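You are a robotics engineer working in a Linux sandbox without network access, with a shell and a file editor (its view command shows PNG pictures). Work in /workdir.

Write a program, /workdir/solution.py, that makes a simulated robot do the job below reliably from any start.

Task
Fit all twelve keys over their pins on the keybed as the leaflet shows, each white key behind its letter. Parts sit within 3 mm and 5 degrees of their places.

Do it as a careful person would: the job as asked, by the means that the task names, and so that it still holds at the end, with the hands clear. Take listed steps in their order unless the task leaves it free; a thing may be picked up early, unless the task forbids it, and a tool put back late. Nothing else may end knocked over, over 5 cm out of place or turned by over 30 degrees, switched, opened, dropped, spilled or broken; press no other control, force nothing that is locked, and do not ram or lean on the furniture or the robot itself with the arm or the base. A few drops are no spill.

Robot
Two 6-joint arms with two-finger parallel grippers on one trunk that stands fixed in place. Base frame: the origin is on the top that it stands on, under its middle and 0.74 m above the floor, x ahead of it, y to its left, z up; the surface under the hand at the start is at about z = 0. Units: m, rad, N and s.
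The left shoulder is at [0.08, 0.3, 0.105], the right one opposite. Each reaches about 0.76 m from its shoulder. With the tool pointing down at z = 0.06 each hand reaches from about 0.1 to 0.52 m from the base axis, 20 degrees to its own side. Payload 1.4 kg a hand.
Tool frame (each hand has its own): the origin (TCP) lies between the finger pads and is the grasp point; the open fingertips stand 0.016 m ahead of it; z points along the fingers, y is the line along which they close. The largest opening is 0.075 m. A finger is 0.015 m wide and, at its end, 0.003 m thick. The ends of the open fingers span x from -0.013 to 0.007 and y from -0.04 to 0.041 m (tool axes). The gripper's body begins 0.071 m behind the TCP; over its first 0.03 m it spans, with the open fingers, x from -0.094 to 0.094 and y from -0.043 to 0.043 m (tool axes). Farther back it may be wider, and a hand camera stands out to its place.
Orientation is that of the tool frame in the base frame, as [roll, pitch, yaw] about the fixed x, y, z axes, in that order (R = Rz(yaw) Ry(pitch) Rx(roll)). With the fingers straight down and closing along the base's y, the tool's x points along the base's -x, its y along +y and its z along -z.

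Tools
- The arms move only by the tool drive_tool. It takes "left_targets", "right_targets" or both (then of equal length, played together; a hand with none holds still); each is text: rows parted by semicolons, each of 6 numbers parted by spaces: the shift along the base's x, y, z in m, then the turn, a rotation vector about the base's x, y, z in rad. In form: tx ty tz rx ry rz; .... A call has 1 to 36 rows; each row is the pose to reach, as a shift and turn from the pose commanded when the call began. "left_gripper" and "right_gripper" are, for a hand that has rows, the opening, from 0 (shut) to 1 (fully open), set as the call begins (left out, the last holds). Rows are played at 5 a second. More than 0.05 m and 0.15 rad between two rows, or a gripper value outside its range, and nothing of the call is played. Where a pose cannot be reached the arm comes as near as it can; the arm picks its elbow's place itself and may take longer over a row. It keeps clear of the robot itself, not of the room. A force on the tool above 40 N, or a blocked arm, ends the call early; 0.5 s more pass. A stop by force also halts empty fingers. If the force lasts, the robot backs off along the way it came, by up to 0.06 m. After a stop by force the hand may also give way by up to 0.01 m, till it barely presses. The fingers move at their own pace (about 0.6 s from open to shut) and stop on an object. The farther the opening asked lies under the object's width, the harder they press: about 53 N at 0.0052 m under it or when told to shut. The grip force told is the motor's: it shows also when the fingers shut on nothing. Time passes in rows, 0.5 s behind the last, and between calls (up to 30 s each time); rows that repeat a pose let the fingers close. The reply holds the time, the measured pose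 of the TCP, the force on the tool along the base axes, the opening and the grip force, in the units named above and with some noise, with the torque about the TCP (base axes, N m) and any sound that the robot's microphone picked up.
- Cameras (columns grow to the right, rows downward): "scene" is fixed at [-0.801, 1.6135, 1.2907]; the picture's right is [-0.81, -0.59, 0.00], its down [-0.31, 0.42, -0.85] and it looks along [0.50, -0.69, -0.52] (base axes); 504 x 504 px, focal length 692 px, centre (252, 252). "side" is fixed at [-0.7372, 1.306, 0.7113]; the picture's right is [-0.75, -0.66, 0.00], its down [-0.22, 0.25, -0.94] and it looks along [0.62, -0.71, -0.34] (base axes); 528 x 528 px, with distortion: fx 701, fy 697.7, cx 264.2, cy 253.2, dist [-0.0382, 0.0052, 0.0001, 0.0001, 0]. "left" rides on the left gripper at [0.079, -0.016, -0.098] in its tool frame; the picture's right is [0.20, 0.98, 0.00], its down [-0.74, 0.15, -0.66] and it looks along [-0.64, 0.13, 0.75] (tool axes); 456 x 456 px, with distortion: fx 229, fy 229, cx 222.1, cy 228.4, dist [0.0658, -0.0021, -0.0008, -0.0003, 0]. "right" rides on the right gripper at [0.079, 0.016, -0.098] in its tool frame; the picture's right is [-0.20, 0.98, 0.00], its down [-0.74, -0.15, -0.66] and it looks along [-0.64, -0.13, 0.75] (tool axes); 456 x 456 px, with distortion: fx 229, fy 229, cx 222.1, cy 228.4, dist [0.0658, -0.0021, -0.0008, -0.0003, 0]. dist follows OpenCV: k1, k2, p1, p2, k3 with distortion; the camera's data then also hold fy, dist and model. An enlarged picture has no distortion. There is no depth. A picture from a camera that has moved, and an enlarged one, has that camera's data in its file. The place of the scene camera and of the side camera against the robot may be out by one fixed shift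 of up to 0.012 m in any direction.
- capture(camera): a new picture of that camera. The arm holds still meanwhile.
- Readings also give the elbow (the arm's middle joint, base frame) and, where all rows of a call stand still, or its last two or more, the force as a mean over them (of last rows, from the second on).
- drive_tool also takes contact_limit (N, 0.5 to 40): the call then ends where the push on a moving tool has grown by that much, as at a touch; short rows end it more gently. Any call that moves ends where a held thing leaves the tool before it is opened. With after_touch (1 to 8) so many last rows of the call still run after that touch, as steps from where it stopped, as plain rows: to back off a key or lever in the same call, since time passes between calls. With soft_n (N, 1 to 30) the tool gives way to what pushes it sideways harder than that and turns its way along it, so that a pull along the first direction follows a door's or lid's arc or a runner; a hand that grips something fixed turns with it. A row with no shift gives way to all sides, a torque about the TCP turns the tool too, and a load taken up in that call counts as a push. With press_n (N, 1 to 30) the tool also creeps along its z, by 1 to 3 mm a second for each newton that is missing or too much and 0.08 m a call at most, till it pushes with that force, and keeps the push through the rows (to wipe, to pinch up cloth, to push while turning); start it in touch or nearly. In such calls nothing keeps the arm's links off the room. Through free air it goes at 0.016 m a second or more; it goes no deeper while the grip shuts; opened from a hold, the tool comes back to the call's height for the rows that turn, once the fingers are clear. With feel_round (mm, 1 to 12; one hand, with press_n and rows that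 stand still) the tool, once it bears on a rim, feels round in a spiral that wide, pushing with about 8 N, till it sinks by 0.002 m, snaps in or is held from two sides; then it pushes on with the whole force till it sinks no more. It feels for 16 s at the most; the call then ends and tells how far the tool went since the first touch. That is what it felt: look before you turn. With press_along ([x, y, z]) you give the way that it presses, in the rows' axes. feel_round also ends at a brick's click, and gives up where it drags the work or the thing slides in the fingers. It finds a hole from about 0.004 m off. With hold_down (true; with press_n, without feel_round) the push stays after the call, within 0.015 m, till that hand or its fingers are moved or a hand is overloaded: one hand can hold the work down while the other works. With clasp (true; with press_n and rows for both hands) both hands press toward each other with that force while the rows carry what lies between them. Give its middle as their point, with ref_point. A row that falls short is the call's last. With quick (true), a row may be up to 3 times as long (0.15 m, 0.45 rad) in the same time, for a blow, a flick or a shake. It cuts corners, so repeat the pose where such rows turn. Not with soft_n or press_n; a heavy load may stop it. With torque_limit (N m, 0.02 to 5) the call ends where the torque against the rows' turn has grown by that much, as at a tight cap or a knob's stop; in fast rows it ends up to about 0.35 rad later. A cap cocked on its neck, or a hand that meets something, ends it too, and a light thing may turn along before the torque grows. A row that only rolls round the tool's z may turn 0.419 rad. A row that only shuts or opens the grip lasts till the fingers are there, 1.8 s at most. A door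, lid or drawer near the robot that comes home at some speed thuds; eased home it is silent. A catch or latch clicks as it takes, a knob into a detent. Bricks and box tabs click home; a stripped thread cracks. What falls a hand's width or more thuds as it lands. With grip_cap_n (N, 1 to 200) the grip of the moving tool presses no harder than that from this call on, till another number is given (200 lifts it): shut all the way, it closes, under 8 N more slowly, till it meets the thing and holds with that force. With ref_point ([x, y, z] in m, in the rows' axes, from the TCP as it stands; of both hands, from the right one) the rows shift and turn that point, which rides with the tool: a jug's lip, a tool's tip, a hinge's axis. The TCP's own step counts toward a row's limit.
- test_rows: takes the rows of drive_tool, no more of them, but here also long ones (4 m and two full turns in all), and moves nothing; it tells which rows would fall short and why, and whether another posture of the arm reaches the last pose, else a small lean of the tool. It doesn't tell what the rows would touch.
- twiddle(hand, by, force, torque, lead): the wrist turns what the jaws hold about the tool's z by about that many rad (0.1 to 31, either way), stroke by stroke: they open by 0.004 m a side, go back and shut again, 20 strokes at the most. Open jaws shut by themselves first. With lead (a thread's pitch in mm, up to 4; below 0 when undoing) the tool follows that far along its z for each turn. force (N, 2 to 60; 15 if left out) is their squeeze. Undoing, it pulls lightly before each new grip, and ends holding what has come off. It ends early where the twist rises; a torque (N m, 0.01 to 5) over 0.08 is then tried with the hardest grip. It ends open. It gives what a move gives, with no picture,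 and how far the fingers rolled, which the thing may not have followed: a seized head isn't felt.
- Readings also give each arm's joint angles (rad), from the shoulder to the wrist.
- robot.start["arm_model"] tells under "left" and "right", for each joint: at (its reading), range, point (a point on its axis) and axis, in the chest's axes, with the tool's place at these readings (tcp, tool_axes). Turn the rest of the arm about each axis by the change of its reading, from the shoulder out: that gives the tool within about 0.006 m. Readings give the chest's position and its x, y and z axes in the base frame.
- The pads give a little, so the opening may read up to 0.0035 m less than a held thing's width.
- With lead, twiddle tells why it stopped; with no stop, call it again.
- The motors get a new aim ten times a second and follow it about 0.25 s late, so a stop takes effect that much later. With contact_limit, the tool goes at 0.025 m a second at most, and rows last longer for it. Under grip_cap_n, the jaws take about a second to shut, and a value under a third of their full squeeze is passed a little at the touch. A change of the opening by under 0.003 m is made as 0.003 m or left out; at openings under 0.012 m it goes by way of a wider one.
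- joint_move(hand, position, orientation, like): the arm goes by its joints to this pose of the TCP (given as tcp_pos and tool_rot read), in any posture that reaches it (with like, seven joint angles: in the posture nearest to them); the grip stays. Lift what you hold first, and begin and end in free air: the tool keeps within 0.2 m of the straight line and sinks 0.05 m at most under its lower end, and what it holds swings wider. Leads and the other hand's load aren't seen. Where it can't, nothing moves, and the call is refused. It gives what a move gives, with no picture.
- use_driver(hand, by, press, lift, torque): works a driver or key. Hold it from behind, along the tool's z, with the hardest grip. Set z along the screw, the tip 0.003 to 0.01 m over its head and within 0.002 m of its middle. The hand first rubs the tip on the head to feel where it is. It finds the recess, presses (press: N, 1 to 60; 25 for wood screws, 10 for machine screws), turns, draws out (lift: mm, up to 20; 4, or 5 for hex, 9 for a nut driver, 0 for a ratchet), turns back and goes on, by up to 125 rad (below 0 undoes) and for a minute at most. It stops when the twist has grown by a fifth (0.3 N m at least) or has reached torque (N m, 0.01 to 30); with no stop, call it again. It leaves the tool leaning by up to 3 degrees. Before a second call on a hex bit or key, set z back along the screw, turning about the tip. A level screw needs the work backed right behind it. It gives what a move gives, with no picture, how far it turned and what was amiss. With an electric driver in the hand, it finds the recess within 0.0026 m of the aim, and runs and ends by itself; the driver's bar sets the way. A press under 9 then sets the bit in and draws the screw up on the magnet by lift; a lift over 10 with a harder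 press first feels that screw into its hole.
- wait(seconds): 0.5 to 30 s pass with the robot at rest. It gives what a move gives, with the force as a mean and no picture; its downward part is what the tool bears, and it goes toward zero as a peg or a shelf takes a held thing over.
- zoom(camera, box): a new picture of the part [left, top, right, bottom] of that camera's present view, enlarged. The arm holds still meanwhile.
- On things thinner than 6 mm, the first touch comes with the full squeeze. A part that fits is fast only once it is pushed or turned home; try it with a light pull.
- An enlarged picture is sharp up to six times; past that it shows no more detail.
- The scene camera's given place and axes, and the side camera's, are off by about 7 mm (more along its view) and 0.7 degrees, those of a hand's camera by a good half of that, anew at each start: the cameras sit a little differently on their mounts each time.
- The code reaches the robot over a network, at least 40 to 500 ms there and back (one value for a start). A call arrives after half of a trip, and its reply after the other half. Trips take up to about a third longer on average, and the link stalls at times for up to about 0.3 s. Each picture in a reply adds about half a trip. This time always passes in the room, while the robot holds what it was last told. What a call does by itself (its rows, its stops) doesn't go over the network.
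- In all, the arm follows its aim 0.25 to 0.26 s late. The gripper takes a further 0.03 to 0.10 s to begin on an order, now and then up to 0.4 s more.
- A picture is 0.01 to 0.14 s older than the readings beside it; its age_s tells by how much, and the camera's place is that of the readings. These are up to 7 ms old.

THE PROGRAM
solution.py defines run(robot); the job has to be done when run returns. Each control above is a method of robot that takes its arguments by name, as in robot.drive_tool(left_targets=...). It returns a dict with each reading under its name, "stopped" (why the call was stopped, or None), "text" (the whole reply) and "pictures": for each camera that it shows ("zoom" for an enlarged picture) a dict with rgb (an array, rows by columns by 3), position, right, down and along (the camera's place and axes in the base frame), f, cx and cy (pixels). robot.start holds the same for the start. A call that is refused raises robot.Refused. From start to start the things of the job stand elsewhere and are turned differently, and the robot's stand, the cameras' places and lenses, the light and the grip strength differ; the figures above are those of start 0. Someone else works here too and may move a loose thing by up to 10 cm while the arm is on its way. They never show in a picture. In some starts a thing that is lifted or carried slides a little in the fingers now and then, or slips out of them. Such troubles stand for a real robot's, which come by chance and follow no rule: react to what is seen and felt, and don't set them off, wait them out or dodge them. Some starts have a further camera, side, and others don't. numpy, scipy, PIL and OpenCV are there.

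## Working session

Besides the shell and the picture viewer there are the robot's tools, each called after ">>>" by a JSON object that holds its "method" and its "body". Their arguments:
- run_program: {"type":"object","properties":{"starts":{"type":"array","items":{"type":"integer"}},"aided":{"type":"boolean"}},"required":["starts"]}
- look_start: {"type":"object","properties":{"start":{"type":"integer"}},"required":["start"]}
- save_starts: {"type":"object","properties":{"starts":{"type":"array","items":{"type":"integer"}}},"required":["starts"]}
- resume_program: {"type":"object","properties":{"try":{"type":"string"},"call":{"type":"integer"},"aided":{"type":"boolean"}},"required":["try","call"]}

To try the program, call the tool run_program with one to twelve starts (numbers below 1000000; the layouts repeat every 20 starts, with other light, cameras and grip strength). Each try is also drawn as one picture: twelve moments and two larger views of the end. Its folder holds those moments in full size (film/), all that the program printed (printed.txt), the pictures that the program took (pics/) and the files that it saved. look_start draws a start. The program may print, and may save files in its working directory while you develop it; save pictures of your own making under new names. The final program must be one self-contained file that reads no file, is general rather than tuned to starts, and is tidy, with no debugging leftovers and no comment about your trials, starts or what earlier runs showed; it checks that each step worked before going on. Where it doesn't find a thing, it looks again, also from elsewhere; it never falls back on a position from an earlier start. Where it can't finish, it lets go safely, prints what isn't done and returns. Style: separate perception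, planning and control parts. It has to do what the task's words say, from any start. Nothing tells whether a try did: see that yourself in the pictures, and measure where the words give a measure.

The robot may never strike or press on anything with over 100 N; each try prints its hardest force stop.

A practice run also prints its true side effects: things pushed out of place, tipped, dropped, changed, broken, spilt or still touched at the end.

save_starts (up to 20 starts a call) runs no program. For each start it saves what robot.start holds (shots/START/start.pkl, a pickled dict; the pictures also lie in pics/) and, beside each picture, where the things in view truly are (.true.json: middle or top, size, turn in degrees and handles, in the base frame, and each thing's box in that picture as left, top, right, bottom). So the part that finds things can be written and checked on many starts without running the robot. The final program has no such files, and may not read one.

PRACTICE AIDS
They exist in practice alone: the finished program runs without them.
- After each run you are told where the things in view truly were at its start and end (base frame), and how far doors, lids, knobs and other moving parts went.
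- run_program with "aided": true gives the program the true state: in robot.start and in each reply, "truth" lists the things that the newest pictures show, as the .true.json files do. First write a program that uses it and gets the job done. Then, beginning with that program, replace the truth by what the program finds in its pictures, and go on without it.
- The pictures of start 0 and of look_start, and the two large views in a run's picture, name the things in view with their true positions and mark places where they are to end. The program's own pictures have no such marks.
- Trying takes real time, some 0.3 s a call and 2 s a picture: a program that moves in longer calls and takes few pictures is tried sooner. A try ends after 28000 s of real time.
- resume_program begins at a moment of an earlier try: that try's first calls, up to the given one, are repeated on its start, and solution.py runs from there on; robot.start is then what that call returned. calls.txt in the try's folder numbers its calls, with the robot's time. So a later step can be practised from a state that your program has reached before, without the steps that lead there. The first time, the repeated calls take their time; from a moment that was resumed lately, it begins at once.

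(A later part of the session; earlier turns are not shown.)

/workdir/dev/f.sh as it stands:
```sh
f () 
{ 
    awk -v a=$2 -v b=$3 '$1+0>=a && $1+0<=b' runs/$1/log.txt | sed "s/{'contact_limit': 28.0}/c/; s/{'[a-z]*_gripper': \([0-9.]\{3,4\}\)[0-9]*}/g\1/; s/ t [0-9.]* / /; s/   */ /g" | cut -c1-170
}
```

>>> {"method": "run_program", "body": {"starts": [201,202,203,204,205,206,207,208,209,210,211,220]}}

```text
start 201: the program ran to its end; ended at 865 s after 411 calls; force stops 0; side effects: none; picture: runs/020_start201/film.png
truly, at the start (base frame, m): white piano key middle [0.385, 0.318, 0.022], turned -180.0 degrees; white piano key middle [0.33, -0.178, 0.022], turned 0.0 degrees; white piano key middle [0.22, 0.318, 0.022], turned -180.0 degrees; white piano key middle [0.44, -0.178, 0.022], turned 0.0 degrees; white piano key middle [0.495, 0.318, 0.022], turned -180.0 degrees; white piano key middle [0.33, 0.318, 0.022], turned -180.0 degrees; white piano key middle [0.275, -0.178, 0.022], turned 0.0 degrees; black piano key middle [0.275, 0.293, 0.028], turned -180.0 degrees; black piano key middle [0.44, 0.293, 0.028], turned -180.0 degrees; black piano key middle [0.22, -0.153, 0.028], turned 0.0 degrees; black piano key middle [0.385, -0.153, 0.028], turned 0.0 degrees; black piano key middle [0.495, -0.153, 0.028], turned 0.0 degrees; keybed frame middle [0.382, 0.07, 0.03], turned -90.0 degrees; keybed kit board middle [0.345, 0.07, 0.006], turned -90.0 degrees; keybed leaflet middle [0.63, 0.098, 0.133], turned -90.0 degrees; address label middle [0.32, -0.66, 0.075], turned -90.0 degrees
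truly, at the end (base frame, m): white piano key middle [0.388, 0.14, 0.044], turned -90.0 degrees; white piano key middle [0.388, 0.117, 0.044], turned -90.0 degrees; white piano key middle [0.387, 0.093, 0.044], turned -90.0 degrees; white piano key middle [0.388, 0.07, 0.044], turned -90.0 degrees; white piano key middle [0.388, 0.046, 0.044], turned -90.0 degrees; white piano key middle [0.388, 0.023, 0.044], turned -90.0 degrees; white piano key middle [0.387, -0.001, 0.044], turned -90.0 degrees; black piano key middle [0.412, 0.131, 0.05], turned -90.0 degrees; black piano key middle [0.412, 0.103, 0.05], turned -90.0 degrees; black piano key middle [0.412, 0.035, 0.05], turned -90.0 degrees; black piano key middle [0.412, 0.062, 0.05], turned -90.0 degrees; black piano key middle [0.412, 0.008, 0.05], turned -90.0 degrees; keybed frame middle [0.382, 0.07, 0.03], turned -90.0 degrees; keybed kit board middle [0.345, 0.07, 0.006], turned -90.0 degrees; blue patch lead middle [0.255, 0.689, 0.003]; address label middle [0.32, -0.66, 0.075], turned -90.0 degrees
1 messages [390] gripped black (-2.0 0.7 -0.7 -2.0 0.6 -4.6) [411] All twelve keys are fitted.

start 202: the program ran to its end; ended at 692 s after 363 calls; force stops 0; side effects: none; picture: runs/020_start202/film.png
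truly, at the start (base frame, m): white piano key middle [0.385, 0.318, 0.022], turned -180.0 degrees; white piano key middle [0.33, -0.178, 0.022], turned 0.0 degrees; white piano key middle [0.22, 0.318, 0.022], turned -180.0 degrees; white piano key middle [0.44, -0.178, 0.022], turned 0.0 degrees; white piano key middle [0.495, 0.318, 0.022], turned -180.0 degrees; white piano key middle [0.33, 0.318, 0.022], turned -180.0 degrees; white piano key middle [0.275, -0.178, 0.022], turned 0.0 degrees; black piano key middle [0.275, 0.293, 0.028], turned -180.0 degrees; black piano key middle [0.44, 0.293, 0.028], turned -180.0 degrees; black piano key middle [0.22, -0.153, 0.028], turned 0.0 degrees; black piano key middle [0.385, -0.153, 0.028], turned 0.0 degrees; black piano key middle [0.495, -0.153, 0.028], turned 0.0 degrees; keybed frame middle [0.382, 0.07, 0.03], turned -90.0 degrees; keybed kit board middle [0.345, 0.07, 0.006], turned -90.0 degrees; keybed leaflet middle [0.63, 0.07, 0.133], turned -90.0 degrees; address label middle [0.32, -0.66, 0.075], turned -90.0 degrees
truly, at the end (base frame, m): white piano key middle [0.388, 0.141, 0.044], turned -90.0 degrees; white piano key middle [0.388, 0.117, 0.044], turned -90.0 degrees; white piano key middle [0.388, 0.093, 0.044], turned -90.0 degrees; white piano key middle [0.387, 0.07, 0.044], turned -90.0 degrees; white piano key middle [0.388, 0.046, 0.044], turned -90.0 degrees; white piano key middle [0.388, 0.023, 0.044], turned -90.0 degrees; white piano key middle [0.387, 0.0, 0.044], turned -90.0 degrees; black piano key middle [0.412, 0.131, 0.05], turned -90.0 degrees; black piano key middle [0.412, 0.103, 0.05], turned -90.0 degrees; black piano key middle [0.412, 0.035, 0.05], turned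 -90.0 degrees; black piano key middle [0.412, 0.062, 0.05], turned -90.0 degrees; black piano key middle [0.412, 0.008, 0.05], turned -90.0 degrees; keybed frame middle [0.382, 0.07, 0.03], turned -90.0 degrees; keybed kit board middle [0.345, 0.07, 0.006], turned -90.0 degrees; address label middle [0.32, -0.66, 0.075], turned -90.0 degrees; label feeder middle [0.346, -0.66, 0.038], turned -90.0 degrees
0 messages [363] All twelve keys are fitted.

start 203: the program ran to its end; ended at 762 s after 386 calls; force stops 0; side effects: none; picture: runs/020_start203/film.png
truly, at the start (base frame, m): white piano key middle [0.385, 0.318, 0.022], turned -180.0 degrees; white piano key middle [0.33, -0.178, 0.022], turned 0.0 degrees; white piano key middle [0.22, 0.318, 0.022], turned -180.0 degrees; white piano key middle [0.44, -0.178, 0.022], turned 0.0 degrees; white piano key middle [0.495, 0.318, 0.022], turned -180.0 degrees; white piano key middle [0.33, 0.318, 0.022], turned -180.0 degrees; white piano key middle [0.275, -0.178, 0.022], turned 0.0 degrees; black piano key middle [0.275, 0.293, 0.028], turned -180.0 degrees; black piano key middle [0.44, 0.293, 0.028], turned -180.0 degrees; black piano key middle [0.22, -0.153, 0.028], turned 0.0 degrees; black piano key middle [0.385, -0.153, 0.028], turned 0.0 degrees; black piano key middle [0.495, -0.153, 0.028], turned 0.0 degrees; keybed frame middle [0.382, 0.07, 0.03], turned -90.0 degrees; keybed kit board middle [0.345, 0.07, 0.006], turned -90.0 degrees; keybed leaflet middle [0.63, 0.07, 0.133], turned -90.0 degrees; address label middle [0.32, -0.66, 0.075], turned -90.0 degrees
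truly, at the end (base frame, m): white piano key middle [0.388, 0.14, 0.044], turned -90.0 degrees; white piano key middle [0.388, 0.117, 0.044], turned -90.0 degrees; white piano key middle [0.388, 0.093, 0.044], turned -90.0 degrees; white piano key middle [0.388, 0.07, 0.044], turned -90.0 degrees; white piano key middle [0.388, 0.047, 0.044], turned -90.0 degrees; white piano key middle [0.388, 0.023, 0.044], turned -90.0 degrees; white piano key middle [0.387, 0.0, 0.044], turned -90.0 degrees; black piano key middle [0.412, 0.131, 0.05], turned -90.0 degrees; black piano key middle [0.412, 0.103, 0.05], turned -90.0 degrees; black piano key middle [0.412, 0.035, 0.05], turned -90.0 degrees; black piano key middle [0.412, 0.062, 0.05], turned -90.0 degrees; black piano key middle [0.412, 0.008, 0.05], turned -90.0 degrees; keybed frame middle [0.382, 0.07, 0.03], turned -90.0 degrees; keybed kit board middle [0.345, 0.07, 0.006], turned -90.0 degrees; address label middle [0.32, -0.66, 0.075], turned -90.0 degrees; label feeder middle [0.346, -0.66, 0.038], turned -90.0 degrees
0 messages [386] All twelve keys are fitted.

start 204: the program ran to its end; ended at 787 s after 413 calls; force stops 0; side effects: none; picture: runs/020_start204/film.png
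truly, at the start (base frame, m): white piano key middle [0.385, 0.318, 0.022], turned -180.0 degrees; white piano key middle [0.33, -0.178, 0.022], turned 0.0 degrees; white piano key middle [0.22, 0.318, 0.022], turned -180.0 degrees; white piano key middle [0.44, -0.178, 0.022], turned 0.0 degrees; white piano key middle [0.495, 0.318, 0.022], turned -180.0 degrees; white piano key middle [0.33, 0.318, 0.022], turned -180.0 degrees; white piano key middle [0.275, -0.178, 0.022], turned 0.0 degrees; black piano key middle [0.275, 0.293, 0.028], turned -180.0 degrees; black piano key middle [0.44, 0.293, 0.028], turned -180.0 degrees; black piano key middle [0.22, -0.153, 0.028], turned 0.0 degrees; black piano key middle [0.385, -0.153, 0.028], turned 0.0 degrees; black piano key middle [0.495, -0.153, 0.028], turned 0.0 degrees; keybed frame middle [0.382, 0.07, 0.03], turned -90.0 degrees; keybed kit board middle [0.345, 0.07, 0.006], turned -90.0 degrees; keybed leaflet middle [0.63, 0.07, 0.133], turned -90.0 degrees; address label middle [0.32, -0.66, 0.075], turned -90.0 degrees
truly, at the end (base frame, m): white piano key middle [0.387, 0.141, 0.044], turned -90.0 degrees; white piano key middle [0.388, 0.117, 0.044], turned -90.0 degrees; white piano key middle [0.388, 0.093, 0.044], turned -90.0 degrees; white piano key middle [0.388, 0.07, 0.044], turned -90.0 degrees; white piano key middle [0.387, 0.047, 0.044], turned -90.0 degrees; white piano key middle [0.388, 0.023, 0.044], turned -90.0 degrees; white piano key middle [0.388, -0.001, 0.044], turned -90.0 degrees; black piano key middle [0.412, 0.131, 0.05], turned -90.0 degrees; black piano key middle [0.412, 0.103, 0.05], turned -90.0 degrees; black piano key middle [0.412, 0.035, 0.05], turned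 -90.0 degrees; black piano key middle [0.412, 0.062, 0.05], turned -90.0 degrees; black piano key middle [0.412, 0.008, 0.05], turned -90.0 degrees; keybed frame middle [0.382, 0.07, 0.03], turned -90.0 degrees; keybed kit board middle [0.345, 0.07, 0.006], turned -90.0 degrees; address label middle [0.32, -0.66, 0.075], turned -90.0 degrees; label feeder middle [0.346, -0.66, 0.038], turned -90.0 degrees
1 messages [204] Key B: the key has slipped from the fingers. [413] All twelve keys are fitted.

start 205: the program ran to its end; ended at 723 s after 380 calls; force stops 0; side effects: none; picture: runs/020_start205/film.png
truly, at the start (base frame, m): white piano key middle [0.385, 0.318, 0.022], turned -180.0 degrees; white piano key middle [0.33, -0.178, 0.022], turned 0.0 degrees; white piano key middle [0.22, 0.318, 0.022], turned -180.0 degrees; white piano key middle [0.44, -0.178, 0.022], turned 0.0 degrees; white piano key middle [0.495, 0.318, 0.022], turned -180.0 degrees; white piano key middle [0.33, 0.318, 0.022], turned -180.0 degrees; white piano key middle [0.275, -0.178, 0.022], turned 0.0 degrees; black piano key middle [0.275, 0.293, 0.028], turned -180.0 degrees; black piano key middle [0.44, 0.293, 0.028], turned -180.0 degrees; black piano key middle [0.22, -0.153, 0.028], turned 0.0 degrees; black piano key middle [0.385, -0.153, 0.028], turned 0.0 degrees; black piano key middle [0.495, -0.153, 0.028], turned 0.0 degrees; keybed frame middle [0.382, 0.07, 0.03], turned -90.0 degrees; keybed kit board middle [0.345, 0.07, 0.006], turned -90.0 degrees; keybed leaflet middle [0.63, 0.07, 0.133], turned -90.0 degrees; label feeder middle [0.346, -0.66, 0.038], turned -90.0 degrees
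truly, at the end (base frame, m): white piano key middle [0.388, 0.14, 0.044], turned -90.0 degrees; white piano key middle [0.388, 0.117, 0.044], turned -90.0 degrees; white piano key middle [0.388, 0.094, 0.044], turned -90.0 degrees; white piano key middle [0.387, 0.07, 0.044], turned -90.0 degrees; white piano key middle [0.388, 0.047, 0.044], turned -90.0 degrees; white piano key middle [0.388, 0.023, 0.044], turned -90.0 degrees; white piano key middle [0.387, 0.0, 0.044], turned -90.0 degrees; black piano key middle [0.412, 0.131, 0.05], turned -90.0 degrees; black piano key middle [0.412, 0.102, 0.05], turned -90.0 degrees; black piano key middle [0.412, 0.035, 0.05], turned -90.0 degrees; black piano key middle [0.412, 0.062, 0.05], turned -90.0 degrees; black piano key middle [0.412, 0.008, 0.05], turned -90.0 degrees; keybed frame middle [0.382, 0.07, 0.03], turned -90.0 degrees; keybed kit board middle [0.345, 0.07, 0.006], turned -90.0 degrees; address label middle [0.32, -0.66, 0.075], turned -90.0 degrees; label feeder middle [0.346, -0.66, 0.038], turned -90.0 degrees
0 messages [380] All twelve keys are fitted.

start 206: the program ran to its end; ended at 822 s after 373 calls; force stops 0; side effects: none; picture: runs/020_start206/film.png
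truly, at the start (base frame, m): white piano key middle [0.385, 0.318, 0.022], turned -180.0 degrees; white piano key middle [0.33, -0.178, 0.022], turned 0.0 degrees; white piano key middle [0.22, 0.318, 0.022], turned -180.0 degrees; white piano key middle [0.44, -0.178, 0.022], turned 0.0 degrees; white piano key middle [0.495, 0.318, 0.022], turned -180.0 degrees; white piano key middle [0.33, 0.318, 0.022], turned -180.0 degrees; white piano key middle [0.275, -0.178, 0.022], turned 0.0 degrees; black piano key middle [0.275, 0.293, 0.028], turned -180.0 degrees; black piano key middle [0.44, 0.293, 0.028], turned -180.0 degrees; black piano key middle [0.22, -0.153, 0.028], turned 0.0 degrees; black piano key middle [0.385, -0.153, 0.028], turned 0.0 degrees; black piano key middle [0.495, -0.153, 0.028], turned 0.0 degrees; keybed frame middle [0.382, 0.07, 0.03], turned -90.0 degrees; keybed kit board middle [0.345, 0.07, 0.006], turned -90.0 degrees; keybed leaflet middle [0.63, 0.07, 0.133], turned -90.0 degrees; address label middle [0.32, -0.66, 0.075], turned -90.0 degrees
truly, at the end (base frame, m): white piano key middle [0.388, 0.14, 0.044], turned -90.0 degrees; white piano key middle [0.387, 0.117, 0.044], turned -90.0 degrees; white piano key middle [0.387, 0.093, 0.044], turned -90.0 degrees; white piano key middle [0.387, 0.07, 0.044], turned -90.0 degrees; white piano key middle [0.388, 0.047, 0.044], turned -90.0 degrees; white piano key middle [0.387, 0.023, 0.044], turned -90.0 degrees; white piano key middle [0.388, -0.001, 0.044], turned -90.0 degrees; black piano key middle [0.412, 0.131, 0.05], turned -90.0 degrees; black piano key middle [0.412, 0.102, 0.05], turned -90.0 degrees; black piano key middle [0.412, 0.035, 0.05], turned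 -90.0 degrees; black piano key middle [0.412, 0.062, 0.05], turned -90.0 degrees; black piano key middle [0.412, 0.008, 0.05], turned -90.0 degrees; keybed frame middle [0.382, 0.07, 0.03], turned -90.0 degrees; keybed kit board middle [0.345, 0.07, 0.006], turned -90.0 degrees; address label middle [0.32, -0.66, 0.075], turned -90.0 degrees; label feeder middle [0.346, -0.66, 0.038], turned -90.0 degrees
0 messages [373] All twelve keys are fitted.

start 207: the program ran to its end; ended at 657 s after 344 calls; force stops 0; side effects: none; picture: runs/020_start207/film.png
truly, at the start (base frame, m): white piano key middle [0.385, 0.318, 0.022], turned -180.0 degrees; white piano key middle [0.33, -0.178, 0.022], turned 0.0 degrees; white piano key middle [0.22, 0.318, 0.022], turned -180.0 degrees; white piano key middle [0.44, -0.178, 0.022], turned 0.0 degrees; white piano key middle [0.495, 0.318, 0.022], turned -180.0 degrees; white piano key middle [0.33, 0.318, 0.022], turned -180.0 degrees; white piano key middle [0.275, -0.178, 0.022], turned 0.0 degrees; black piano key middle [0.275, 0.293, 0.028], turned -180.0 degrees; black piano key middle [0.44, 0.293, 0.028], turned -180.0 degrees; black piano key middle [0.22, -0.153, 0.028], turned 0.0 degrees; black piano key middle [0.385, -0.153, 0.028], turned 0.0 degrees; black piano key middle [0.495, -0.153, 0.028], turned 0.0 degrees; keybed frame middle [0.382, 0.07, 0.03], turned -90.0 degrees; keybed kit board middle [0.345, 0.07, 0.006], turned -90.0 degrees; keybed leaflet middle [0.63, 0.07, 0.133], turned -90.0 degrees; address label middle [0.32, -0.66, 0.075], turned -90.0 degrees
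truly, at the end (base frame, m): white piano key middle [0.388, 0.141, 0.044], turned -90.0 degrees; white piano key middle [0.388, 0.117, 0.044], turned -90.0 degrees; white piano key middle [0.388, 0.093, 0.044], turned -90.0 degrees; white piano key middle [0.388, 0.07, 0.044], turned -90.0 degrees; white piano key middle [0.388, 0.047, 0.044], turned -90.0 degrees; white piano key middle [0.388, 0.023, 0.044], turned -90.0 degrees; white piano key middle [0.388, 0.0, 0.044], turned -90.0 degrees; black piano key middle [0.412, 0.131, 0.05], turned -90.0 degrees; black piano key middle [0.412, 0.103, 0.05], turned -90.0 degrees; black piano key middle [0.412, 0.035, 0.05], turned -90.0 degrees; black piano key middle [0.412, 0.062, 0.05], turned -90.0 degrees; black piano key middle [0.412, 0.008, 0.05], turned -90.0 degrees; keybed frame middle [0.382, 0.07, 0.03], turned -90.0 degrees; keybed kit board middle [0.345, 0.07, 0.006], turned -90.0 degrees; address label middle [0.32, -0.66, 0.075], turned -90.0 degrees; label feeder middle [0.346, -0.66, 0.038], turned -90.0 degrees
0 messages [344] All twelve keys are fitted.

start 208: the program ran to its end; ended at 940 s after 453 calls; force stops 0; side effects: none; picture: runs/020_start208/film.png
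truly, at the start (base frame, m): white piano key middle [0.385, 0.318, 0.022], turned -180.0 degrees; white piano key middle [0.33, -0.178, 0.022], turned 0.0 degrees; white piano key middle [0.22, 0.318, 0.022], turned -180.0 degrees; white piano key middle [0.44, -0.178, 0.022], turned 0.0 degrees; white piano key middle [0.495, 0.318, 0.022], turned -180.0 degrees; white piano key middle [0.33, 0.318, 0.022], turned -180.0 degrees; white piano key middle [0.275, -0.178, 0.022], turned 0.0 degrees; black piano key middle [0.275, 0.293, 0.028], turned -180.0 degrees; black piano key middle [0.44, 0.293, 0.028], turned -180.0 degrees; black piano key middle [0.22, -0.153, 0.028], turned 0.0 degrees; black piano key middle [0.385, -0.153, 0.028], turned 0.0 degrees; black piano key middle [0.495, -0.153, 0.028], turned 0.0 degrees; keybed frame middle [0.382, 0.07, 0.03], turned -90.0 degrees; keybed kit board middle [0.345, 0.07, 0.006], turned -90.0 degrees; keybed leaflet middle [0.63, 0.07, 0.133], turned -90.0 degrees; address label middle [0.32, -0.66, 0.075], turned -90.0 degrees
truly, at the end (base frame, m): white piano key middle [0.388, 0.14, 0.044], turned -90.0 degrees; white piano key middle [0.388, 0.117, 0.044], turned -90.0 degrees; white piano key middle [0.388, 0.093, 0.044], turned -90.0 degrees; white piano key middle [0.387, 0.07, 0.044], turned -90.0 degrees; white piano key middle [0.388, 0.046, 0.044], turned -90.0 degrees; white piano key middle [0.387, 0.023, 0.044], turned -90.0 degrees; white piano key middle [0.388, 0.0, 0.044], turned -90.0 degrees; black piano key middle [0.412, 0.131, 0.05], turned -90.0 degrees; black piano key middle [0.412, 0.102, 0.05], turned -90.0 degrees; black piano key middle [0.412, 0.035, 0.05], turned -90.0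 degrees; black piano key middle [0.412, 0.061, 0.05], turned -90.0 degrees; black piano key middle [0.412, 0.008, 0.05], turned -90.0 degrees; keybed kit board middle [0.345, 0.07, 0.006], turned -90.0 degrees; keybed frame middle [0.382, 0.07, 0.03], turned -90.0 degrees; address label middle [0.32, -0.66, 0.075], turned -90.0 degrees; label feeder middle [0.346, -0.66, 0.038], turned -90.0 degrees
2 messages [193] slid E (-0.4 -0.1 -4.2 -0.2 0.2 -9.8) [288] Key B: the key has slipped from the fingers. [453] All twelve keys are fitted.

start 209: the program ran to its end; ended at 735 s after 398 calls; force stops 0; side effects: none; picture: runs/020_start209/film.png
truly, at the start (base frame, m): white piano key middle [0.385, 0.318, 0.022], turned -180.0 degrees; white piano key middle [0.33, -0.178, 0.022], turned 0.0 degrees; white piano key middle [0.22, 0.318, 0.022], turned -180.0 degrees; white piano key middle [0.44, -0.178, 0.022], turned 0.0 degrees; white piano key middle [0.495, 0.318, 0.022], turned -180.0 degrees; white piano key middle [0.33, 0.318, 0.022], turned -180.0 degrees; white piano key middle [0.275, -0.178, 0.022], turned 0.0 degrees; black piano key middle [0.275, 0.293, 0.028], turned -180.0 degrees; black piano key middle [0.44, 0.293, 0.028], turned -180.0 degrees; black piano key middle [0.22, -0.153, 0.028], turned 0.0 degrees; black piano key middle [0.385, -0.153, 0.028], turned 0.0 degrees; black piano key middle [0.495, -0.153, 0.028], turned 0.0 degrees; keybed frame middle [0.382, 0.07, 0.03], turned -90.0 degrees; keybed kit board middle [0.345, 0.07, 0.006], turned -90.0 degrees; keybed leaflet middle [0.63, 0.07, 0.133], turned -90.0 degrees; address label middle [0.32, -0.66, 0.075], turned -90.0 degrees
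truly, at the end (base frame, m): white piano key middle [0.387, 0.14, 0.044], turned -90.0 degrees; white piano key middle [0.388, 0.117, 0.044], turned -90.0 degrees; white piano key middle [0.388, 0.094, 0.044], turned -90.0 degrees; white piano key middle [0.387, 0.07, 0.044], turned -90.0 degrees; white piano key middle [0.388, 0.047, 0.044], turned -90.0 degrees; white piano key middle [0.388, 0.023, 0.044], turned -90.0 degrees; white piano key middle [0.388, -0.001, 0.044], turned -90.0 degrees; black piano key middle [0.412, 0.131, 0.05], turned -90.0 degrees; black piano key middle [0.412, 0.103, 0.05], turned -90.0 degrees; black piano key middle [0.412, 0.035, 0.05], turned -90.0 degrees; black piano key middle [0.412, 0.062, 0.05], turned -90.0 degrees; black piano key middle [0.412, 0.008, 0.05], turned -90.0 degrees; keybed frame middle [0.382, 0.07, 0.03], turned -90.0 degrees; keybed kit board middle [0.345, 0.07, 0.006], turned -90.0 degrees; address label middle [0.32, -0.66, 0.075], turned -90.0 degrees; label feeder middle [0.346, -0.66, 0.038], turned -90.0 degrees
0 messages [398] All twelve keys are fitted.

start 210: the program ran to its end; ended at 693 s after 371 calls; force stops 0; side effects: none; picture: runs/020_start210/film.png
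truly, at the start (base frame, m): white piano key middle [0.385, 0.318, 0.022], turned -180.0 degrees; white piano key middle [0.33, -0.178, 0.022], turned 0.0 degrees; white piano key middle [0.22, 0.318, 0.022], turned -180.0 degrees; white piano key middle [0.44, -0.178, 0.022], turned 0.0 degrees; white piano key middle [0.495, 0.318, 0.022], turned -180.0 degrees; white piano key middle [0.33, 0.318, 0.022], turned -180.0 degrees; white piano key middle [0.275, -0.178, 0.022], turned 0.0 degrees; black piano key middle [0.275, 0.293, 0.028], turned -180.0 degrees; black piano key middle [0.44, 0.293, 0.028], turned -180.0 degrees; black piano key middle [0.22, -0.153, 0.028], turned 0.0 degrees; black piano key middle [0.385, -0.153, 0.028], turned 0.0 degrees; black piano key middle [0.495, -0.153, 0.028], turned 0.0 degrees; keybed frame middle [0.382, 0.07, 0.03], turned -90.0 degrees; keybed kit board middle [0.345, 0.07, 0.006], turned -90.0 degrees; keybed leaflet middle [0.63, 0.07, 0.133], turned -90.0 degrees; address label middle [0.32, -0.66, 0.075], turned -90.0 degrees
truly, at the end (base frame, m): white piano key middle [0.388, 0.141, 0.044], turned -90.0 degrees; white piano key middle [0.388, 0.117, 0.044], turned -90.0 degrees; white piano key middle [0.388, 0.094, 0.044], turned -90.0 degrees; white piano key middle [0.388, 0.07, 0.044], turned -90.0 degrees; white piano key middle [0.387, 0.047, 0.044], turned -90.0 degrees; white piano key middle [0.388, 0.023, 0.044], turned -90.0 degrees; white piano key middle [0.387, 0.0, 0.044], turned -90.0 degrees; black piano key middle [0.412, 0.131, 0.05], turned -90.0 degrees; black piano key middle [0.412, 0.103, 0.05], turned -90.0 degrees; black piano key middle [0.412, 0.035, 0.05], turned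 -90.0 degrees; black piano key middle [0.412, 0.062, 0.05], turned -90.0 degrees; black piano key middle [0.412, 0.008, 0.05], turned -90.0 degrees; keybed frame middle [0.382, 0.07, 0.03], turned -90.0 degrees; keybed kit board middle [0.345, 0.07, 0.006], turned -90.0 degrees; address label middle [0.32, -0.66, 0.075], turned -90.0 degrees; label feeder middle [0.346, -0.66, 0.038], turned -90.0 degrees
1 messages [67] slid D (-0.5 -0.4 -0.3 -0.4 -0.7 -6.8) [371] All twelve keys are fitted.

start 211: the program ran to its end; ended at 700 s after 352 calls; force stops 0; side effects: none; picture: runs/020_start211/film.png
truly, at the start (base frame, m): white piano key middle [0.385, 0.318, 0.022], turned -180.0 degrees; white piano key middle [0.33, -0.178, 0.022], turned 0.0 degrees; white piano key middle [0.22, 0.318, 0.022], turned -180.0 degrees; white piano key middle [0.44, -0.178, 0.022], turned 0.0 degrees; white piano key middle [0.495, 0.318, 0.022], turned -180.0 degrees; white piano key middle [0.33, 0.318, 0.022], turned -180.0 degrees; white piano key middle [0.275, -0.178, 0.022], turned 0.0 degrees; black piano key middle [0.275, 0.293, 0.028], turned -180.0 degrees; black piano key middle [0.44, 0.293, 0.028], turned -180.0 degrees; black piano key middle [0.22, -0.153, 0.028], turned 0.0 degrees; black piano key middle [0.385, -0.153, 0.028], turned 0.0 degrees; black piano key middle [0.495, -0.153, 0.028], turned 0.0 degrees; keybed frame middle [0.382, 0.07, 0.03], turned -90.0 degrees; keybed kit board middle [0.345, 0.07, 0.006], turned -90.0 degrees; keybed leaflet middle [0.63, 0.07, 0.133], turned -90.0 degrees; address label middle [0.32, -0.66, 0.075], turned -90.0 degrees
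truly, at the end (base frame, m): white piano key middle [0.387, 0.14, 0.044], turned -90.0 degrees; white piano key middle [0.388, 0.117, 0.044], turned -90.0 degrees; white piano key middle [0.387, 0.093, 0.044], turned -90.0 degrees; white piano key middle [0.388, 0.07, 0.044], turned -90.0 degrees; white piano key middle [0.388, 0.046, 0.044], turned -90.0 degrees; white piano key middle [0.388, 0.023, 0.044], turned -90.0 degrees; white piano key middle [0.387, 0.0, 0.044], turned -90.0 degrees; black piano key middle [0.412, 0.131, 0.05], turned -90.0 degrees; black piano key middle [0.412, 0.103, 0.05], turned -90.0 degrees; black piano key middle [0.412, 0.035, 0.05], turned -90.0 degrees; black piano key middle [0.412, 0.062, 0.05], turned -90.0 degrees; black piano key middle [0.412, 0.008, 0.05], turned -90.0 degrees; keybed frame middle [0.382, 0.07, 0.03], turned -90.0 degrees; keybed kit board middle [0.345, 0.07, 0.006], turned -90.0 degrees; address label middle [0.32, -0.66, 0.075], turned -90.0 degrees; label feeder middle [0.346, -0.66, 0.038], turned -90.0 degrees
0 messages [352] All twelve keys are fitted.

start 220: the program ran to its end; ended at 839 s after 426 calls; force stops 0; side effects: none; picture: runs/020_start220/film.png
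truly, at the start (base frame, m): white piano key middle [0.385, 0.368, 0.022], turned -180.0 degrees; white piano key middle [0.33, -0.128, 0.022], turned 0.0 degrees; white piano key middle [0.22, 0.368, 0.022], turned -180.0 degrees; white piano key middle [0.44, -0.128, 0.022], turned 0.0 degrees; white piano key middle [0.495, 0.368, 0.022], turned -180.0 degrees; white piano key middle [0.33, 0.368, 0.022], turned -180.0 degrees; white piano key middle [0.275, -0.128, 0.022], turned 0.0 degrees; black piano key middle [0.275, 0.343, 0.028], turned -180.0 degrees; black piano key middle [0.44, 0.343, 0.028], turned -180.0 degrees; black piano key middle [0.22, -0.103, 0.028], turned 0.0 degrees; black piano key middle [0.385, -0.103, 0.028], turned 0.0 degrees; black piano key middle [0.495, -0.103, 0.028], turned 0.0 degrees; keybed frame middle [0.382, 0.12, 0.03], turned -90.0 degrees; keybed kit board middle [0.345, 0.12, 0.006], turned -90.0 degrees; keybed leaflet middle [0.636, 0.131, 0.133], turned -89.0 degrees; address label middle [0.32, -0.61, 0.075], turned -90.0 degrees
truly, at the end (base frame, m): white piano key middle [0.388, 0.19, 0.044], turned -90.0 degrees; white piano key middle [0.388, 0.167, 0.044], turned -90.0 degrees; white piano key middle [0.388, 0.144, 0.044], turned -90.0 degrees; white piano key middle [0.388, 0.12, 0.044], turned -90.0 degrees; white piano key middle [0.388, 0.096, 0.044], turned -90.0 degrees; white piano key middle [0.388, 0.073, 0.044], turned -90.0 degrees; white piano key middle [0.388, 0.05, 0.044], turned -90.0 degrees; black piano key middle [0.412, 0.153, 0.05], turned -90.0 degrees; black piano key middle [0.412, 0.181, 0.05], turned -90.0 degrees; black piano key middle [0.412, 0.085, 0.05], turned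 -90.0 degrees; black piano key middle [0.412, 0.112, 0.05], turned -90.0 degrees; black piano key middle [0.412, 0.058, 0.05], turned -90.0 degrees; keybed frame middle [0.382, 0.12, 0.03], turned -90.0 degrees; keybed kit board middle [0.345, 0.12, 0.006], turned -90.0 degrees; address label middle [0.32, -0.61, 0.075], turned -90.0 degrees; label feeder middle [0.346, -0.61, 0.038], turned -90.0 degrees
0 messages [426] All twelve keys are fitted.
```

```bash
cd /workdir; source dev/f.sh; f 020_start204 185 250 | grep -v "^ *[0-9]* at" | head -80; echo; f 020_start208 275 335 | head -90
```

```text
 185 look l 3.5s (0.4 -0.0 -0.2 0.1 0.0 -0.0) ke:593/0.91 G:58/0.50 *A:80/0.98 hand (-69.9 1.7 -15.5 0.5 8.0 0.1)
 186 drive l 5 (-0.4 0.1 -0.8 -0.0 -0.0 0.0) c F (1 -0 1) op 11.5 
 187 look l 5.0s (0.3 -0.3 0.3 0.0 -0.0 -0.0) ke:586/0.92 G:50/0.50 *A:78/0.98 hand (-69.9 1.7 -15.5 0.5 8.0 0.1)
 187 ALIGN left (307 20 22) 13.7 (306 20 45)
 188 drive l 5 (0.2 0.2 -9.3 -0.0 -0.1 0.0) c F (-2 2 -0) op 11.5 
 189 look l 2.4s (0.1 -0.2 -0.0 -0.1 -0.0 -0.0) ke:516/0.98 *A:80/0.98 hand (-69.9 1.7 -15.5 0.5 8.0 0.1)
 190 drive l 8 (0.5 0.6 -15.5 -0.1 -0.1 0.0) c F (1 -2 3) op 11.5 
 191 look l 6.1s (0.1 0.4 -0.2 0.0 -0.0 -0.1) ke:487/0.95 *A:95/0.99 hand (-69.8 1.7 -15.6 0.5 8.0 0.1)
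 191 RELEASE left 8.0
 192 drive l 4 (0.0 0.0 0.0 0.0 0.0 0.0) g0.26 F (3 -2 2) op 17.0 
 193 drive l 4 (-0.0 -0.2 21.9 0.0 -0.1 0.0) F (2 -1 -7) op 17.0 
 194 look l 2.6s (0.9 -0.2 -0.9 -0.1 -0.0 -0.1) ke:589/0.98 A:113/0.98 
 194 holes off A (0.13 -0.33 -0.07) (0.13 -0.35 0.01) 113/98% 
 194 FILL B
 194 PLAN 1.1s right face 0 station 66 bite 7.7 pitch 8 play 20 
 195 drive l 3 (-0.2 0.0 9.0 0.6 0.7 -0.1) F (-2 1 -3) op 19.5 
 196 drive l 18 (-73.6 310.1 56.3 -0.8 6.9 1.9) F (2 1 0) op 19.5 
 196 PICK right B(270 -180 10) 
 196 REACH_ROUND right B(270 -180 10) 
 197 drive r 21 (-35.6 133.0 -67.0 6.1 -5.2 88.8) {'right_gripper': np.float64(0.42933333333333334)} F (0 1 0) op 32.3 
 198 look r 1.6s (0.8 0.3 0.2 -0.1 -0.0 -0.2) ke:75/0.79 B:178/0.99 
 199 drive r 8 (-2.4 6.2 -31.0 -0.0 -0.2 0.2) c F (-0 -1 1) op 32.3 
 200 look r 3.1s (-0.4 1.2 -0.4 0.1 -0.2 -0.0) B:176/0.99 
 201 drive r 2 (-0.3 0.6 -1.2 -0.2 0.1 -0.1) c F (1 -0 0) op 32.3 
 202 look r 3.2s (-0.2 0.5 -0.1 0.0 -0.2 -0.1) B:172/0.99 
 203 drive r 4 (0.0 0.0 0.0 0.0 0.0 0.0) g0.0 F (-0 -1 0) op 11.5 
 204 drive r 7 (-0.1 -0.2 42.2 0.0 0.1 0.0) F (-0 0 0) op 0.0 stopped in row 6 (right hand): the held thing left the tool; the commanded pose is now the measured one 
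 204 PRINT Key B: the key has slipped from the fingers.
 204 SEARCH B <itertools.product object at 0x7f8f3388c440>
 204 GO_AND_SEE right (270 -178) 0.0 60
 205 drive r 17 (-57.0 49.3 47.7 -1.5 -0.3 -58.4) g0.0 F (1 0 -0) op 0.0 
 206 look r 8.1s (0.7 0.6 -0.3 0.0 0.3 -0.0) ke:275/0.95 A:71/0.90 bl:105/0.91 bl:93/0.98 bl:79/0.99 +B:203/0.99 
 206 PLAN 1.3s right face 0 station 66 bite 7.7 pitch 8 play 20 
 206 PICK right B(271 -177 10) 
 206 REACH_ROUND right B(271 -177 10) 
 207 drive r 17 (58.5 -53.9 -49.8 1.3 -0.5 58.4) {'right_gripper': np.float64(0.42933333333333334)} F (1 1 1) op 32.0 
 208 look r 1.6s (-0.9 -0.6 -0.0 0.2 -0.3 0.0) ke:79/0.98 B:180/0.99 
 209 drive r 8 (0.0 4.0 -31.4 -0.1 0.2 -0.0) c F (0 0 0) op 32.0 
 210 look r 2.3s (0.1 0.6 -0.3 0.0 -0.1 -0.0) B:172/0.99 
 211 drive r 2 (-1.2 1.3 -1.0 -0.0 0.2 0.2) c F (0 1 1) op 32.0 
 212 look r 1.6s (-0.1 0.5 -0.6 0.0 -0.1 0.0) B:174/0.99 
 213 drive r 4 (0.0 0.0 0.0 0.0 0.0 0.0) g0.0 F (0 -1 -1) op 11.5 
 214 drive r 7 (-0.5 -0.4 42.1 -0.1 0.2 0.1) F (-0 -1 -2) op 11.5 
 215 look r 1.7s (0.5 -0.0 0.3 -0.1 -0.0 -0.1) ke:80/0.95 *B:78/0.98 hand (-72.1 5.2 -18.7 -0.1 7.7 -0.2)
 215 INSERT right B
 216 drive r 23 (94.9 182.9 11.9 0.6 -1.4 -90.2) F (-3 -3 -1) op 11.5 
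 217 look r 4.3s (0.7 0.6 -0.2 -0.1 -0.4 -0.2) ke:674/0.96 *B:63/0.98 hand (-72.2 5.1 -18.6 -0.0 7.7 -0.1)
 217 ALIGN right (306 -3 22) 23.0 (307 -2 52)
 218 drive r 4 (-0.8 -1.2 -7.3 -0.0 0.4 0.0) c F (1 1 -0) op 11.5 
 219 look r 6.0s (-0.6 0.3 -0.3 -0.1 -0.0 0.0) ke:644/0.89 E:46/0.69 *B:76/0.98 hand (-72.2 5.0 -18.6 -0.1 7.7 -0.1)
 220 drive r 5 (0.6 0.0 0.9 0.2 0.0 -0.1) c F (0 0 0) op 11.5 
 221 look r 4.7s (-0.6 0.5 -0.3 -0.1 -0.1 0.1) ke:641/0.95 *B:62/0.98 hand (-72.2 5.0 -18.6 -0.0 7.7 -0.1)
 222 drive r 5 (0.1 -0.7 -0.7 0.1 0.1 -0.0) c F (2 2 -0) op 11.5 
 223 look r 7.8s (-0.5 0.5 -0.3 -0.1 0.0 0.1) ke:635/0.92 *B:68/0.98 hand (-72.2 5.0 -18.6 -0.0 7.7 -0.0)
 224 drive r 5 (1.1 -0.6 1.0 0.1 -0.1 -0.1) c F (3 2 1) op 11.5 
 225 look r 1.8s (0.2 0.1 -0.3 -0.0 0.0 -0.0) ke:659/0.94 *B:77/0.98 hand (-72.2 5.0 -18.6 -0.0 7.7 -0.0)
 225 ALIGN right (306 -3 22) 13.7 (305 -4 45)
 226 drive r 5 (0.4 0.3 -9.5 0.1 -0.0 -0.1) c F (2 2 1) op 11.5 
 227 look r 3.5s (0.2 0.1 -0.0 -0.0 0.1 -0.0) ke:624/0.88 E:44/0.56 *B:77/0.98 hand (-72.2 4.9 -18.6 -0.0 7.7 -0.0)
 228 drive r 7 (-0.1 0.1 -13.9 -0.0 -0.1 0.0) c F (3 3 2) op 11.5 
 229 look r 1.8s (0.1 -0.5 -0.1 0.1 0.1 -0.0) ke:596/0.91 G:152/0.68 *B:78/0.99 hand (-72.2 4.9 -18.7 -0.0 7.7 -0.0)
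 229 RELEASE right 8.0
 230 drive r 4 (0.0 0.0 0.0 0.0 0.0 0.0) g0.26 F (0 1 0) op 19.5 
 231 drive r 3 (-0.3 0.2 15.8 0.1 -0.0 -0.0) F (-1 -1 -1) op 19.5 
 232 look r 3.3s (0.1 0.4 -0.2 -0.2 -0.0 -0.1) ke:705/0.89 E:44/0.62 B:137/0.92 
 232 holes off B (-0.05 -0.47 0.19) (-0.05 -0.38 0.29) 137/91% 
 232 INSPECT 
 232 GO_AND_SEE left (385 65 18) -0.5
 233 drive r 2 (-0.0 -0.4 2.6 -0.1 -0.0 -0.1) F (-0 1 1) op 19.5 
 234 drive r 18 (-58.5 -319.9 56.0 -0.7 8.5 1.8) F (4 -1 2) op 19.5 
 235 drive l 16 (83.8 -261.0 -16.7 -3.2 -5.5 -64.5) g0.0 F (-3 1 -2) op 0.0 
 236 look l 3.5s (0.9 1.2 2.7 0.4 0.2 -0.1) ke:899/0.99 A:89/0.93 E:113/0.96 C:79/0.97 G:129/0.98 D:143/0.98 F:55/0.98 B:75/0.96 
 236 GO_AND_SEE right (385 65 18) -0.5
 237 drive l 15 (-83.2 259.6 11.3 3.1 5.5 64.1) F (1 0 -1) op 0.0 
 238 drive r 22 (68.3 397.9 -13.3 15.2 -17.7 76.0) g0.0 F (7 7 5) op 0.0 
 239 look r 2.9s (2.4 0.2 -0.0 -0.8 -0.2 -0.2) ke:852/0.96 A:123/0.98 E:52/0.91 C:117/0.95 G:143/0.98 D:123/0.93 F:96/0.98 B:50/0.96 
 239 FILL C sharp
 239 PLAN 1.0s left face 0 station 45 bite 10.0 pitch 8 play 20 
 240 drive r 22 (-67.9 -395.0 12.8 -14.5 17.5 -75.9) F (-0 0 -1) op 0.0 
 240 PICK left black(286 294 16) 

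 275 drive l 5 (0.3 -0.2 -9.4 -0.2 -0.1 -0.1) c F (6 -6 2) op 11.4 
 276 look l 6.9s (-0.6 -0.4 -1.3 0.1 0.0 -0.1) ke:553/0.96 *A:87/0.89 hand (-72.3 2.0 -16.8 0.1 8.3 -0.2)
 276 at (0.3 -1.1 14.9) (0.3 -0.8 15.0)
 277 drive l 8 (-0.2 0.2 -16.9 -0.1 0.1 -0.0) c F (4 -2 3) op 11.4 
 278 look l 2.5s (-0.0 0.0 -0.1 0.0 -0.0 -0.0) ke:477/0.99 *A:87/0.85 hand (-72.3 2.1 -16.8 0.1 8.3 -0.2)
 278 at (-0.4 -0.4 1.8) (-0.4 -0.3 2.1)
 278 RELEASE left 8.0
 279 drive l 4 (0.0 0.0 0.0 0.0 0.0 0.0) g0.25 F (2 -2 2) op 19.4 
 280 drive l 4 (0.0 -0.1 19.0 -0.0 -0.2 0.1) F (-2 2 -1) op 19.4 
 281 look l 4.0s (-0.4 0.1 -0.3 -0.1 0.0 -0.0) ke:719/0.98 A:153/0.99 
 281 holes off A (-0.31 -0.13 -0.12) (-0.31 -0.13 -0.12) 153/98% 
 281 FILL B
 281 PLAN 1.0s right face 0 station 66 bite 7.7 pitch 8 play 20 
 282 drive l 18 (-89.7 317.1 57.0 0.7 8.9 3.8) F (5 -1 2) op 19.4 
 282 PICK right B(266 -179 10) 
 282 REACH_ROUND right B(266 -179 10) 
 283 drive r 20 (-49.0 137.2 -65.3 3.5 -7.0 86.0) {'right_gripper': np.float64(0.42933333333333334)} F (3 1 1) op 32.1 
 284 look r 1.7s (1.5 -0.1 -0.5 0.1 -0.4 -0.0) B:178/0.99 
 285 drive r 8 (-2.2 4.4 -30.5 -0.2 0.2 0.6) c F (0 0 1) op 32.1 
 286 look r 3.2s (0.6 0.2 0.1 -0.0 -0.0 0.0) B:156/0.99 
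 287 drive r 4 (0.0 0.0 0.0 0.0 0.0 0.0) g0.0 F (-0 -1 0) op 11.2 
 288 drive r 7 (-0.5 -0.2 42.3 0.1 0.0 -0.0) F (1 -1 -0) op 0.0 stopped in row 6 (right hand): the held thing left the tool; the commanded pose is now the measured one 
 288 PRINT Key B: the key has slipped from the fingers.
 288 SEARCH B <itertools.product object at 0x7fb4f4a5c340>
 288 GO_AND_SEE right (265 -180) 0.0 60
 289 drive r 17 (-60.3 49.9 42.8 0.8 3.7 -55.9) g0.0 F (-0 -2 -1) op 0.0 
 290 look r 7.3s (-0.6 0.8 -1.1 0.2 0.2 -0.1) ke:177/0.97 A:33/0.88 bl:104/0.95 bl:88/0.98 bl:45/0.98 
 290 GO_AND_SEE right (265 -180) 0.0 -60
 291 drive r 8 (71.2 -103.0 1.8 -1.5 -1.4 -0.1) g0.0 F (-2 0 -1) op 0.0 
 292 look r 22.8s (0.9 1.3 2.1 0.3 -0.1 0.4) ke:238/0.98 A:45/0.89 bl:117/0.99 bl:64/0.98 +B:206/0.99 
 292 PLAN 0.8s right face 0 station 66 bite 7.7 pitch 8 play 20 
 292 PICK right B(265 -181 10) 
 292 REACH_ROUND right B(265 -181 10) 
 293 drive r 14 (-7.1 46.1 -53.9 -0.6 -2.3 55.3) {'right_gripper': np.float64(0.42933333333333334)} F (2 0 0) op 32.0 
 294 look r 2.7s (1.2 -0.6 -0.8 -0.3 -0.7 -0.2) B:178/0.99 
 295 drive r 7 (-3.4 5.8 -28.6 0.2 0.6 0.6) c F (0 -1 1) op 32.0 
 296 look r 1.3s (0.3 0.2 0.0 -0.1 -0.0 0.1) B:157/0.99 
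 297 drive r 2 (-0.7 0.3 -0.6 0.0 0.1 -0.0) c F (0 0 1) op 32.0 
 298 look r 2.6s (0.8 0.1 0.2 -0.1 -0.1 0.1) B:150/0.99 
 299 drive r 4 (0.0 0.0 0.0 0.0 0.0 0.0) g0.0 F (1 0 1) op 11.2 
 300 drive r 7 (-0.8 -0.3 42.2 0.1 0.1 -0.0) F (-1 -1 -2) op 11.2 
 301 look r 2.6s (0.3 0.4 0.7 -0.2 -0.1 -0.1) ke:26/0.92 *B:77/0.98 hand (-73.0 5.1 -18.9 0.1 8.2 0.0)
 301 INSERT right B
 302 drive r 2 (-0.0 -0.2 0.8 -0.1 0.1 0.0) F (-1 -1 -2) op 11.2 
 303 drive r 23 (97.9 189.5 14.8 4.1 3.5 -89.9) F (-3 -3 -2) op 11.2 
 304 look r 5.9s (0.2 0.3 1.4 0.5 -0.2 -0.2) ke:651/0.98 *B:57/0.98 hand (-73.1 5.0 -18.9 0.1 8.2 0.0)
 304 at (-0.1 3.3 30.9) (-0.1 3.5 31.2)
 304 ALIGN right (309 -4 22) 23.0 (309 -1 53)
 305 drive r 4 (-0.2 -2.0 -8.0 -0.6 0.2 0.1) c F (3 2 0) op 11.2 
 306 look r 5.8s (-0.8 0.8 -0.2 -0.0 -0.0 0.2) ke:647/0.97 *B:61/0.98 hand (-73.1 5.0 -18.9 0.1 8.2 0.0)
 306 at (-1.5 1.1 21.5) (-1.5 1.3 20.9)
 307 drive r 5 (1.0 -1.3 0.9 0.0 -0.1 -0.1) c F (2 2 1) op 11.2 
 308 look r 5.4s (-0.6 0.6 -0.1 -0.0 0.0 0.0) ke:645/0.99 *B:61/0.98 hand (-73.1 5.0 -18.9 0.1 8.2 0.0)
 308 at (-1.7 0.9 22.0) (-1.7 1.0 21.3)
 309 drive r 5 (1.0 -0.6 0.5 0.0 -0.1 -0.1) c F (2 3 1) op 11.2 
 310 look r 6.6s (-0.0 0.1 -0.1 0.0 -0.0 0.1) ke:659/0.97 *B:74/0.98 hand (-73.1 4.9 -18.9 0.1 8.2 0.1)
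 310 at (-0.9 -0.3 23.3) (-0.9 -0.1 23.2)
 310 ALIGN right (309 -4 22) 13.7 (308 -4 45)
 311 drive r 5 (0.4 0.0 -9.5 0.1 -0.0 -0.0) c F (3 2 1) op 11.2 
 312 look r 6.3s (-0.2 0.5 -0.3 -0.1 -0.1 0.0) ke:620/0.97 *B:59/0.98 hand (-73.1 4.9 -18.9 0.1 8.2 0.0)
 312 at (0.0 0.2 14.7) (0.1 0.6 15.0)
 313 drive r 5 (-0.0 -0.2 -0.7 0.1 0.0 -0.1) c F (7 7 1) op 11.2 
 314 look r 2.8s (-0.1 -0.3 -0.4 -0.0 0.0 0.0) ke:644/0.98 *B:77/0.98 hand (-73.1 4.9 -18.9 0.1 8.2 0.1)
 314 at (-0.0 -0.7 12.7) (-0.0 -0.3 12.8)
 315 drive r 7 (0.1 -0.1 -14.4 0.1 0.0 -0.1) c F (1 2 2) op 11.2 
 316 look r 2.8s (0.1 -0.2 0.6 -0.0 0.1 0.0) ke:508/0.90 *B:75/0.98 hand (-73.1 4.9 -18.9 0.1 8.2 0.0)
 316 at (0.2 -0.5 2.3) (0.2 -0.1 2.5)
 316 RELEASE right 8.0
 317 drive r 4 (0.0 0.0 0.0 0.0 0.0 0.0) g0.25 F (-1 -1 -0) op 19.4 
 318 drive r 3 (-0.2 -0.0 15.9 0.1 -0.1 0.0) F (-2 -1 -1) op 19.4 
 319 look r 2.7s (-0.6 0.8 -0.2 -0.0 -0.1 -0.1) ke:748/0.97 B:118/0.99 
 319 holes off B (-0.01 -0.47 0.04) (-0.00 -0.21 0.06) 118/98% 
 319 INSPECT 
 319 GO_AND_SEE left (390 61 18) -0.5
 320 drive r 18 (-45.5 -326.0 51.4 -2.8 7.3 4.1) F (6 0 2) op 19.4 
 321 drive l 16 (100.0 -268.5 -13.6 -2.7 -5.4 -64.6) g0.0 F (-2 2 -1) op 0.0 
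 322 look l 6.1s (0.4 0.7 0.7 0.1 0.2 0.1) ke:915/0.99 E:110/0.99 C:135/0.98 A:83/0.98 G:127/0.99 D:121/0.98 F:55/0.98 B:72/0.89 
 322 GO_AND_SEE right (390 61 18) -0.5
 323 drive l 15 (-99.8 268.2 13.1 2.4 5.1 64.2) F (-3 -1 -2) op 0.0 
 324 drive r 21 (51.9 404.8 -5.2 14.5 -18.3 75.6) g0.0 F (-3 -4 -2) op 0.0 
 325 look r 3.2s (3.4 0.9 0.3 -0.7 -0.5 0.0) ke:848/0.98 E:52/0.95 C:114/0.98 A:122/0.98 G:136/0.99 D:120/0.98 F:102/0.95 B:56/0.97 
 325 FILL C sharp
 325 PLAN 0.1s left face 0 station 45 bite 10.0 pitch 8 play 20 
 326 drive r 21 (-53.6 -400.3 7.0 -13.6 18.5 -75.4) F (1 0 -1) op 0.0 
 326 PICK left black(299 292 16) 
 326 REACH_ROUND left black(299 292 16) 
 327 drive l 22 (-5.8 -28.5 -65.3 -4.6 -5.3 -93.8) {'left_gripper': np.float64(0.416)} F (6 -0 2) op 30.9 
 328 look l 2.9s (0.6 1.1 0.4 -0.3 -0.0 -0.1) ke:36/0.91 bl:115/0.99 
 329 drive l 6 (-0.3 -4.4 -20.4 0.1 -0.1 -0.3) c F (-1 0 1) op 30.9 
 330 look l 2.9s (0.2 0.8 -0.2 -0.0 -0.0 -0.0) bl:115/0.99 
```

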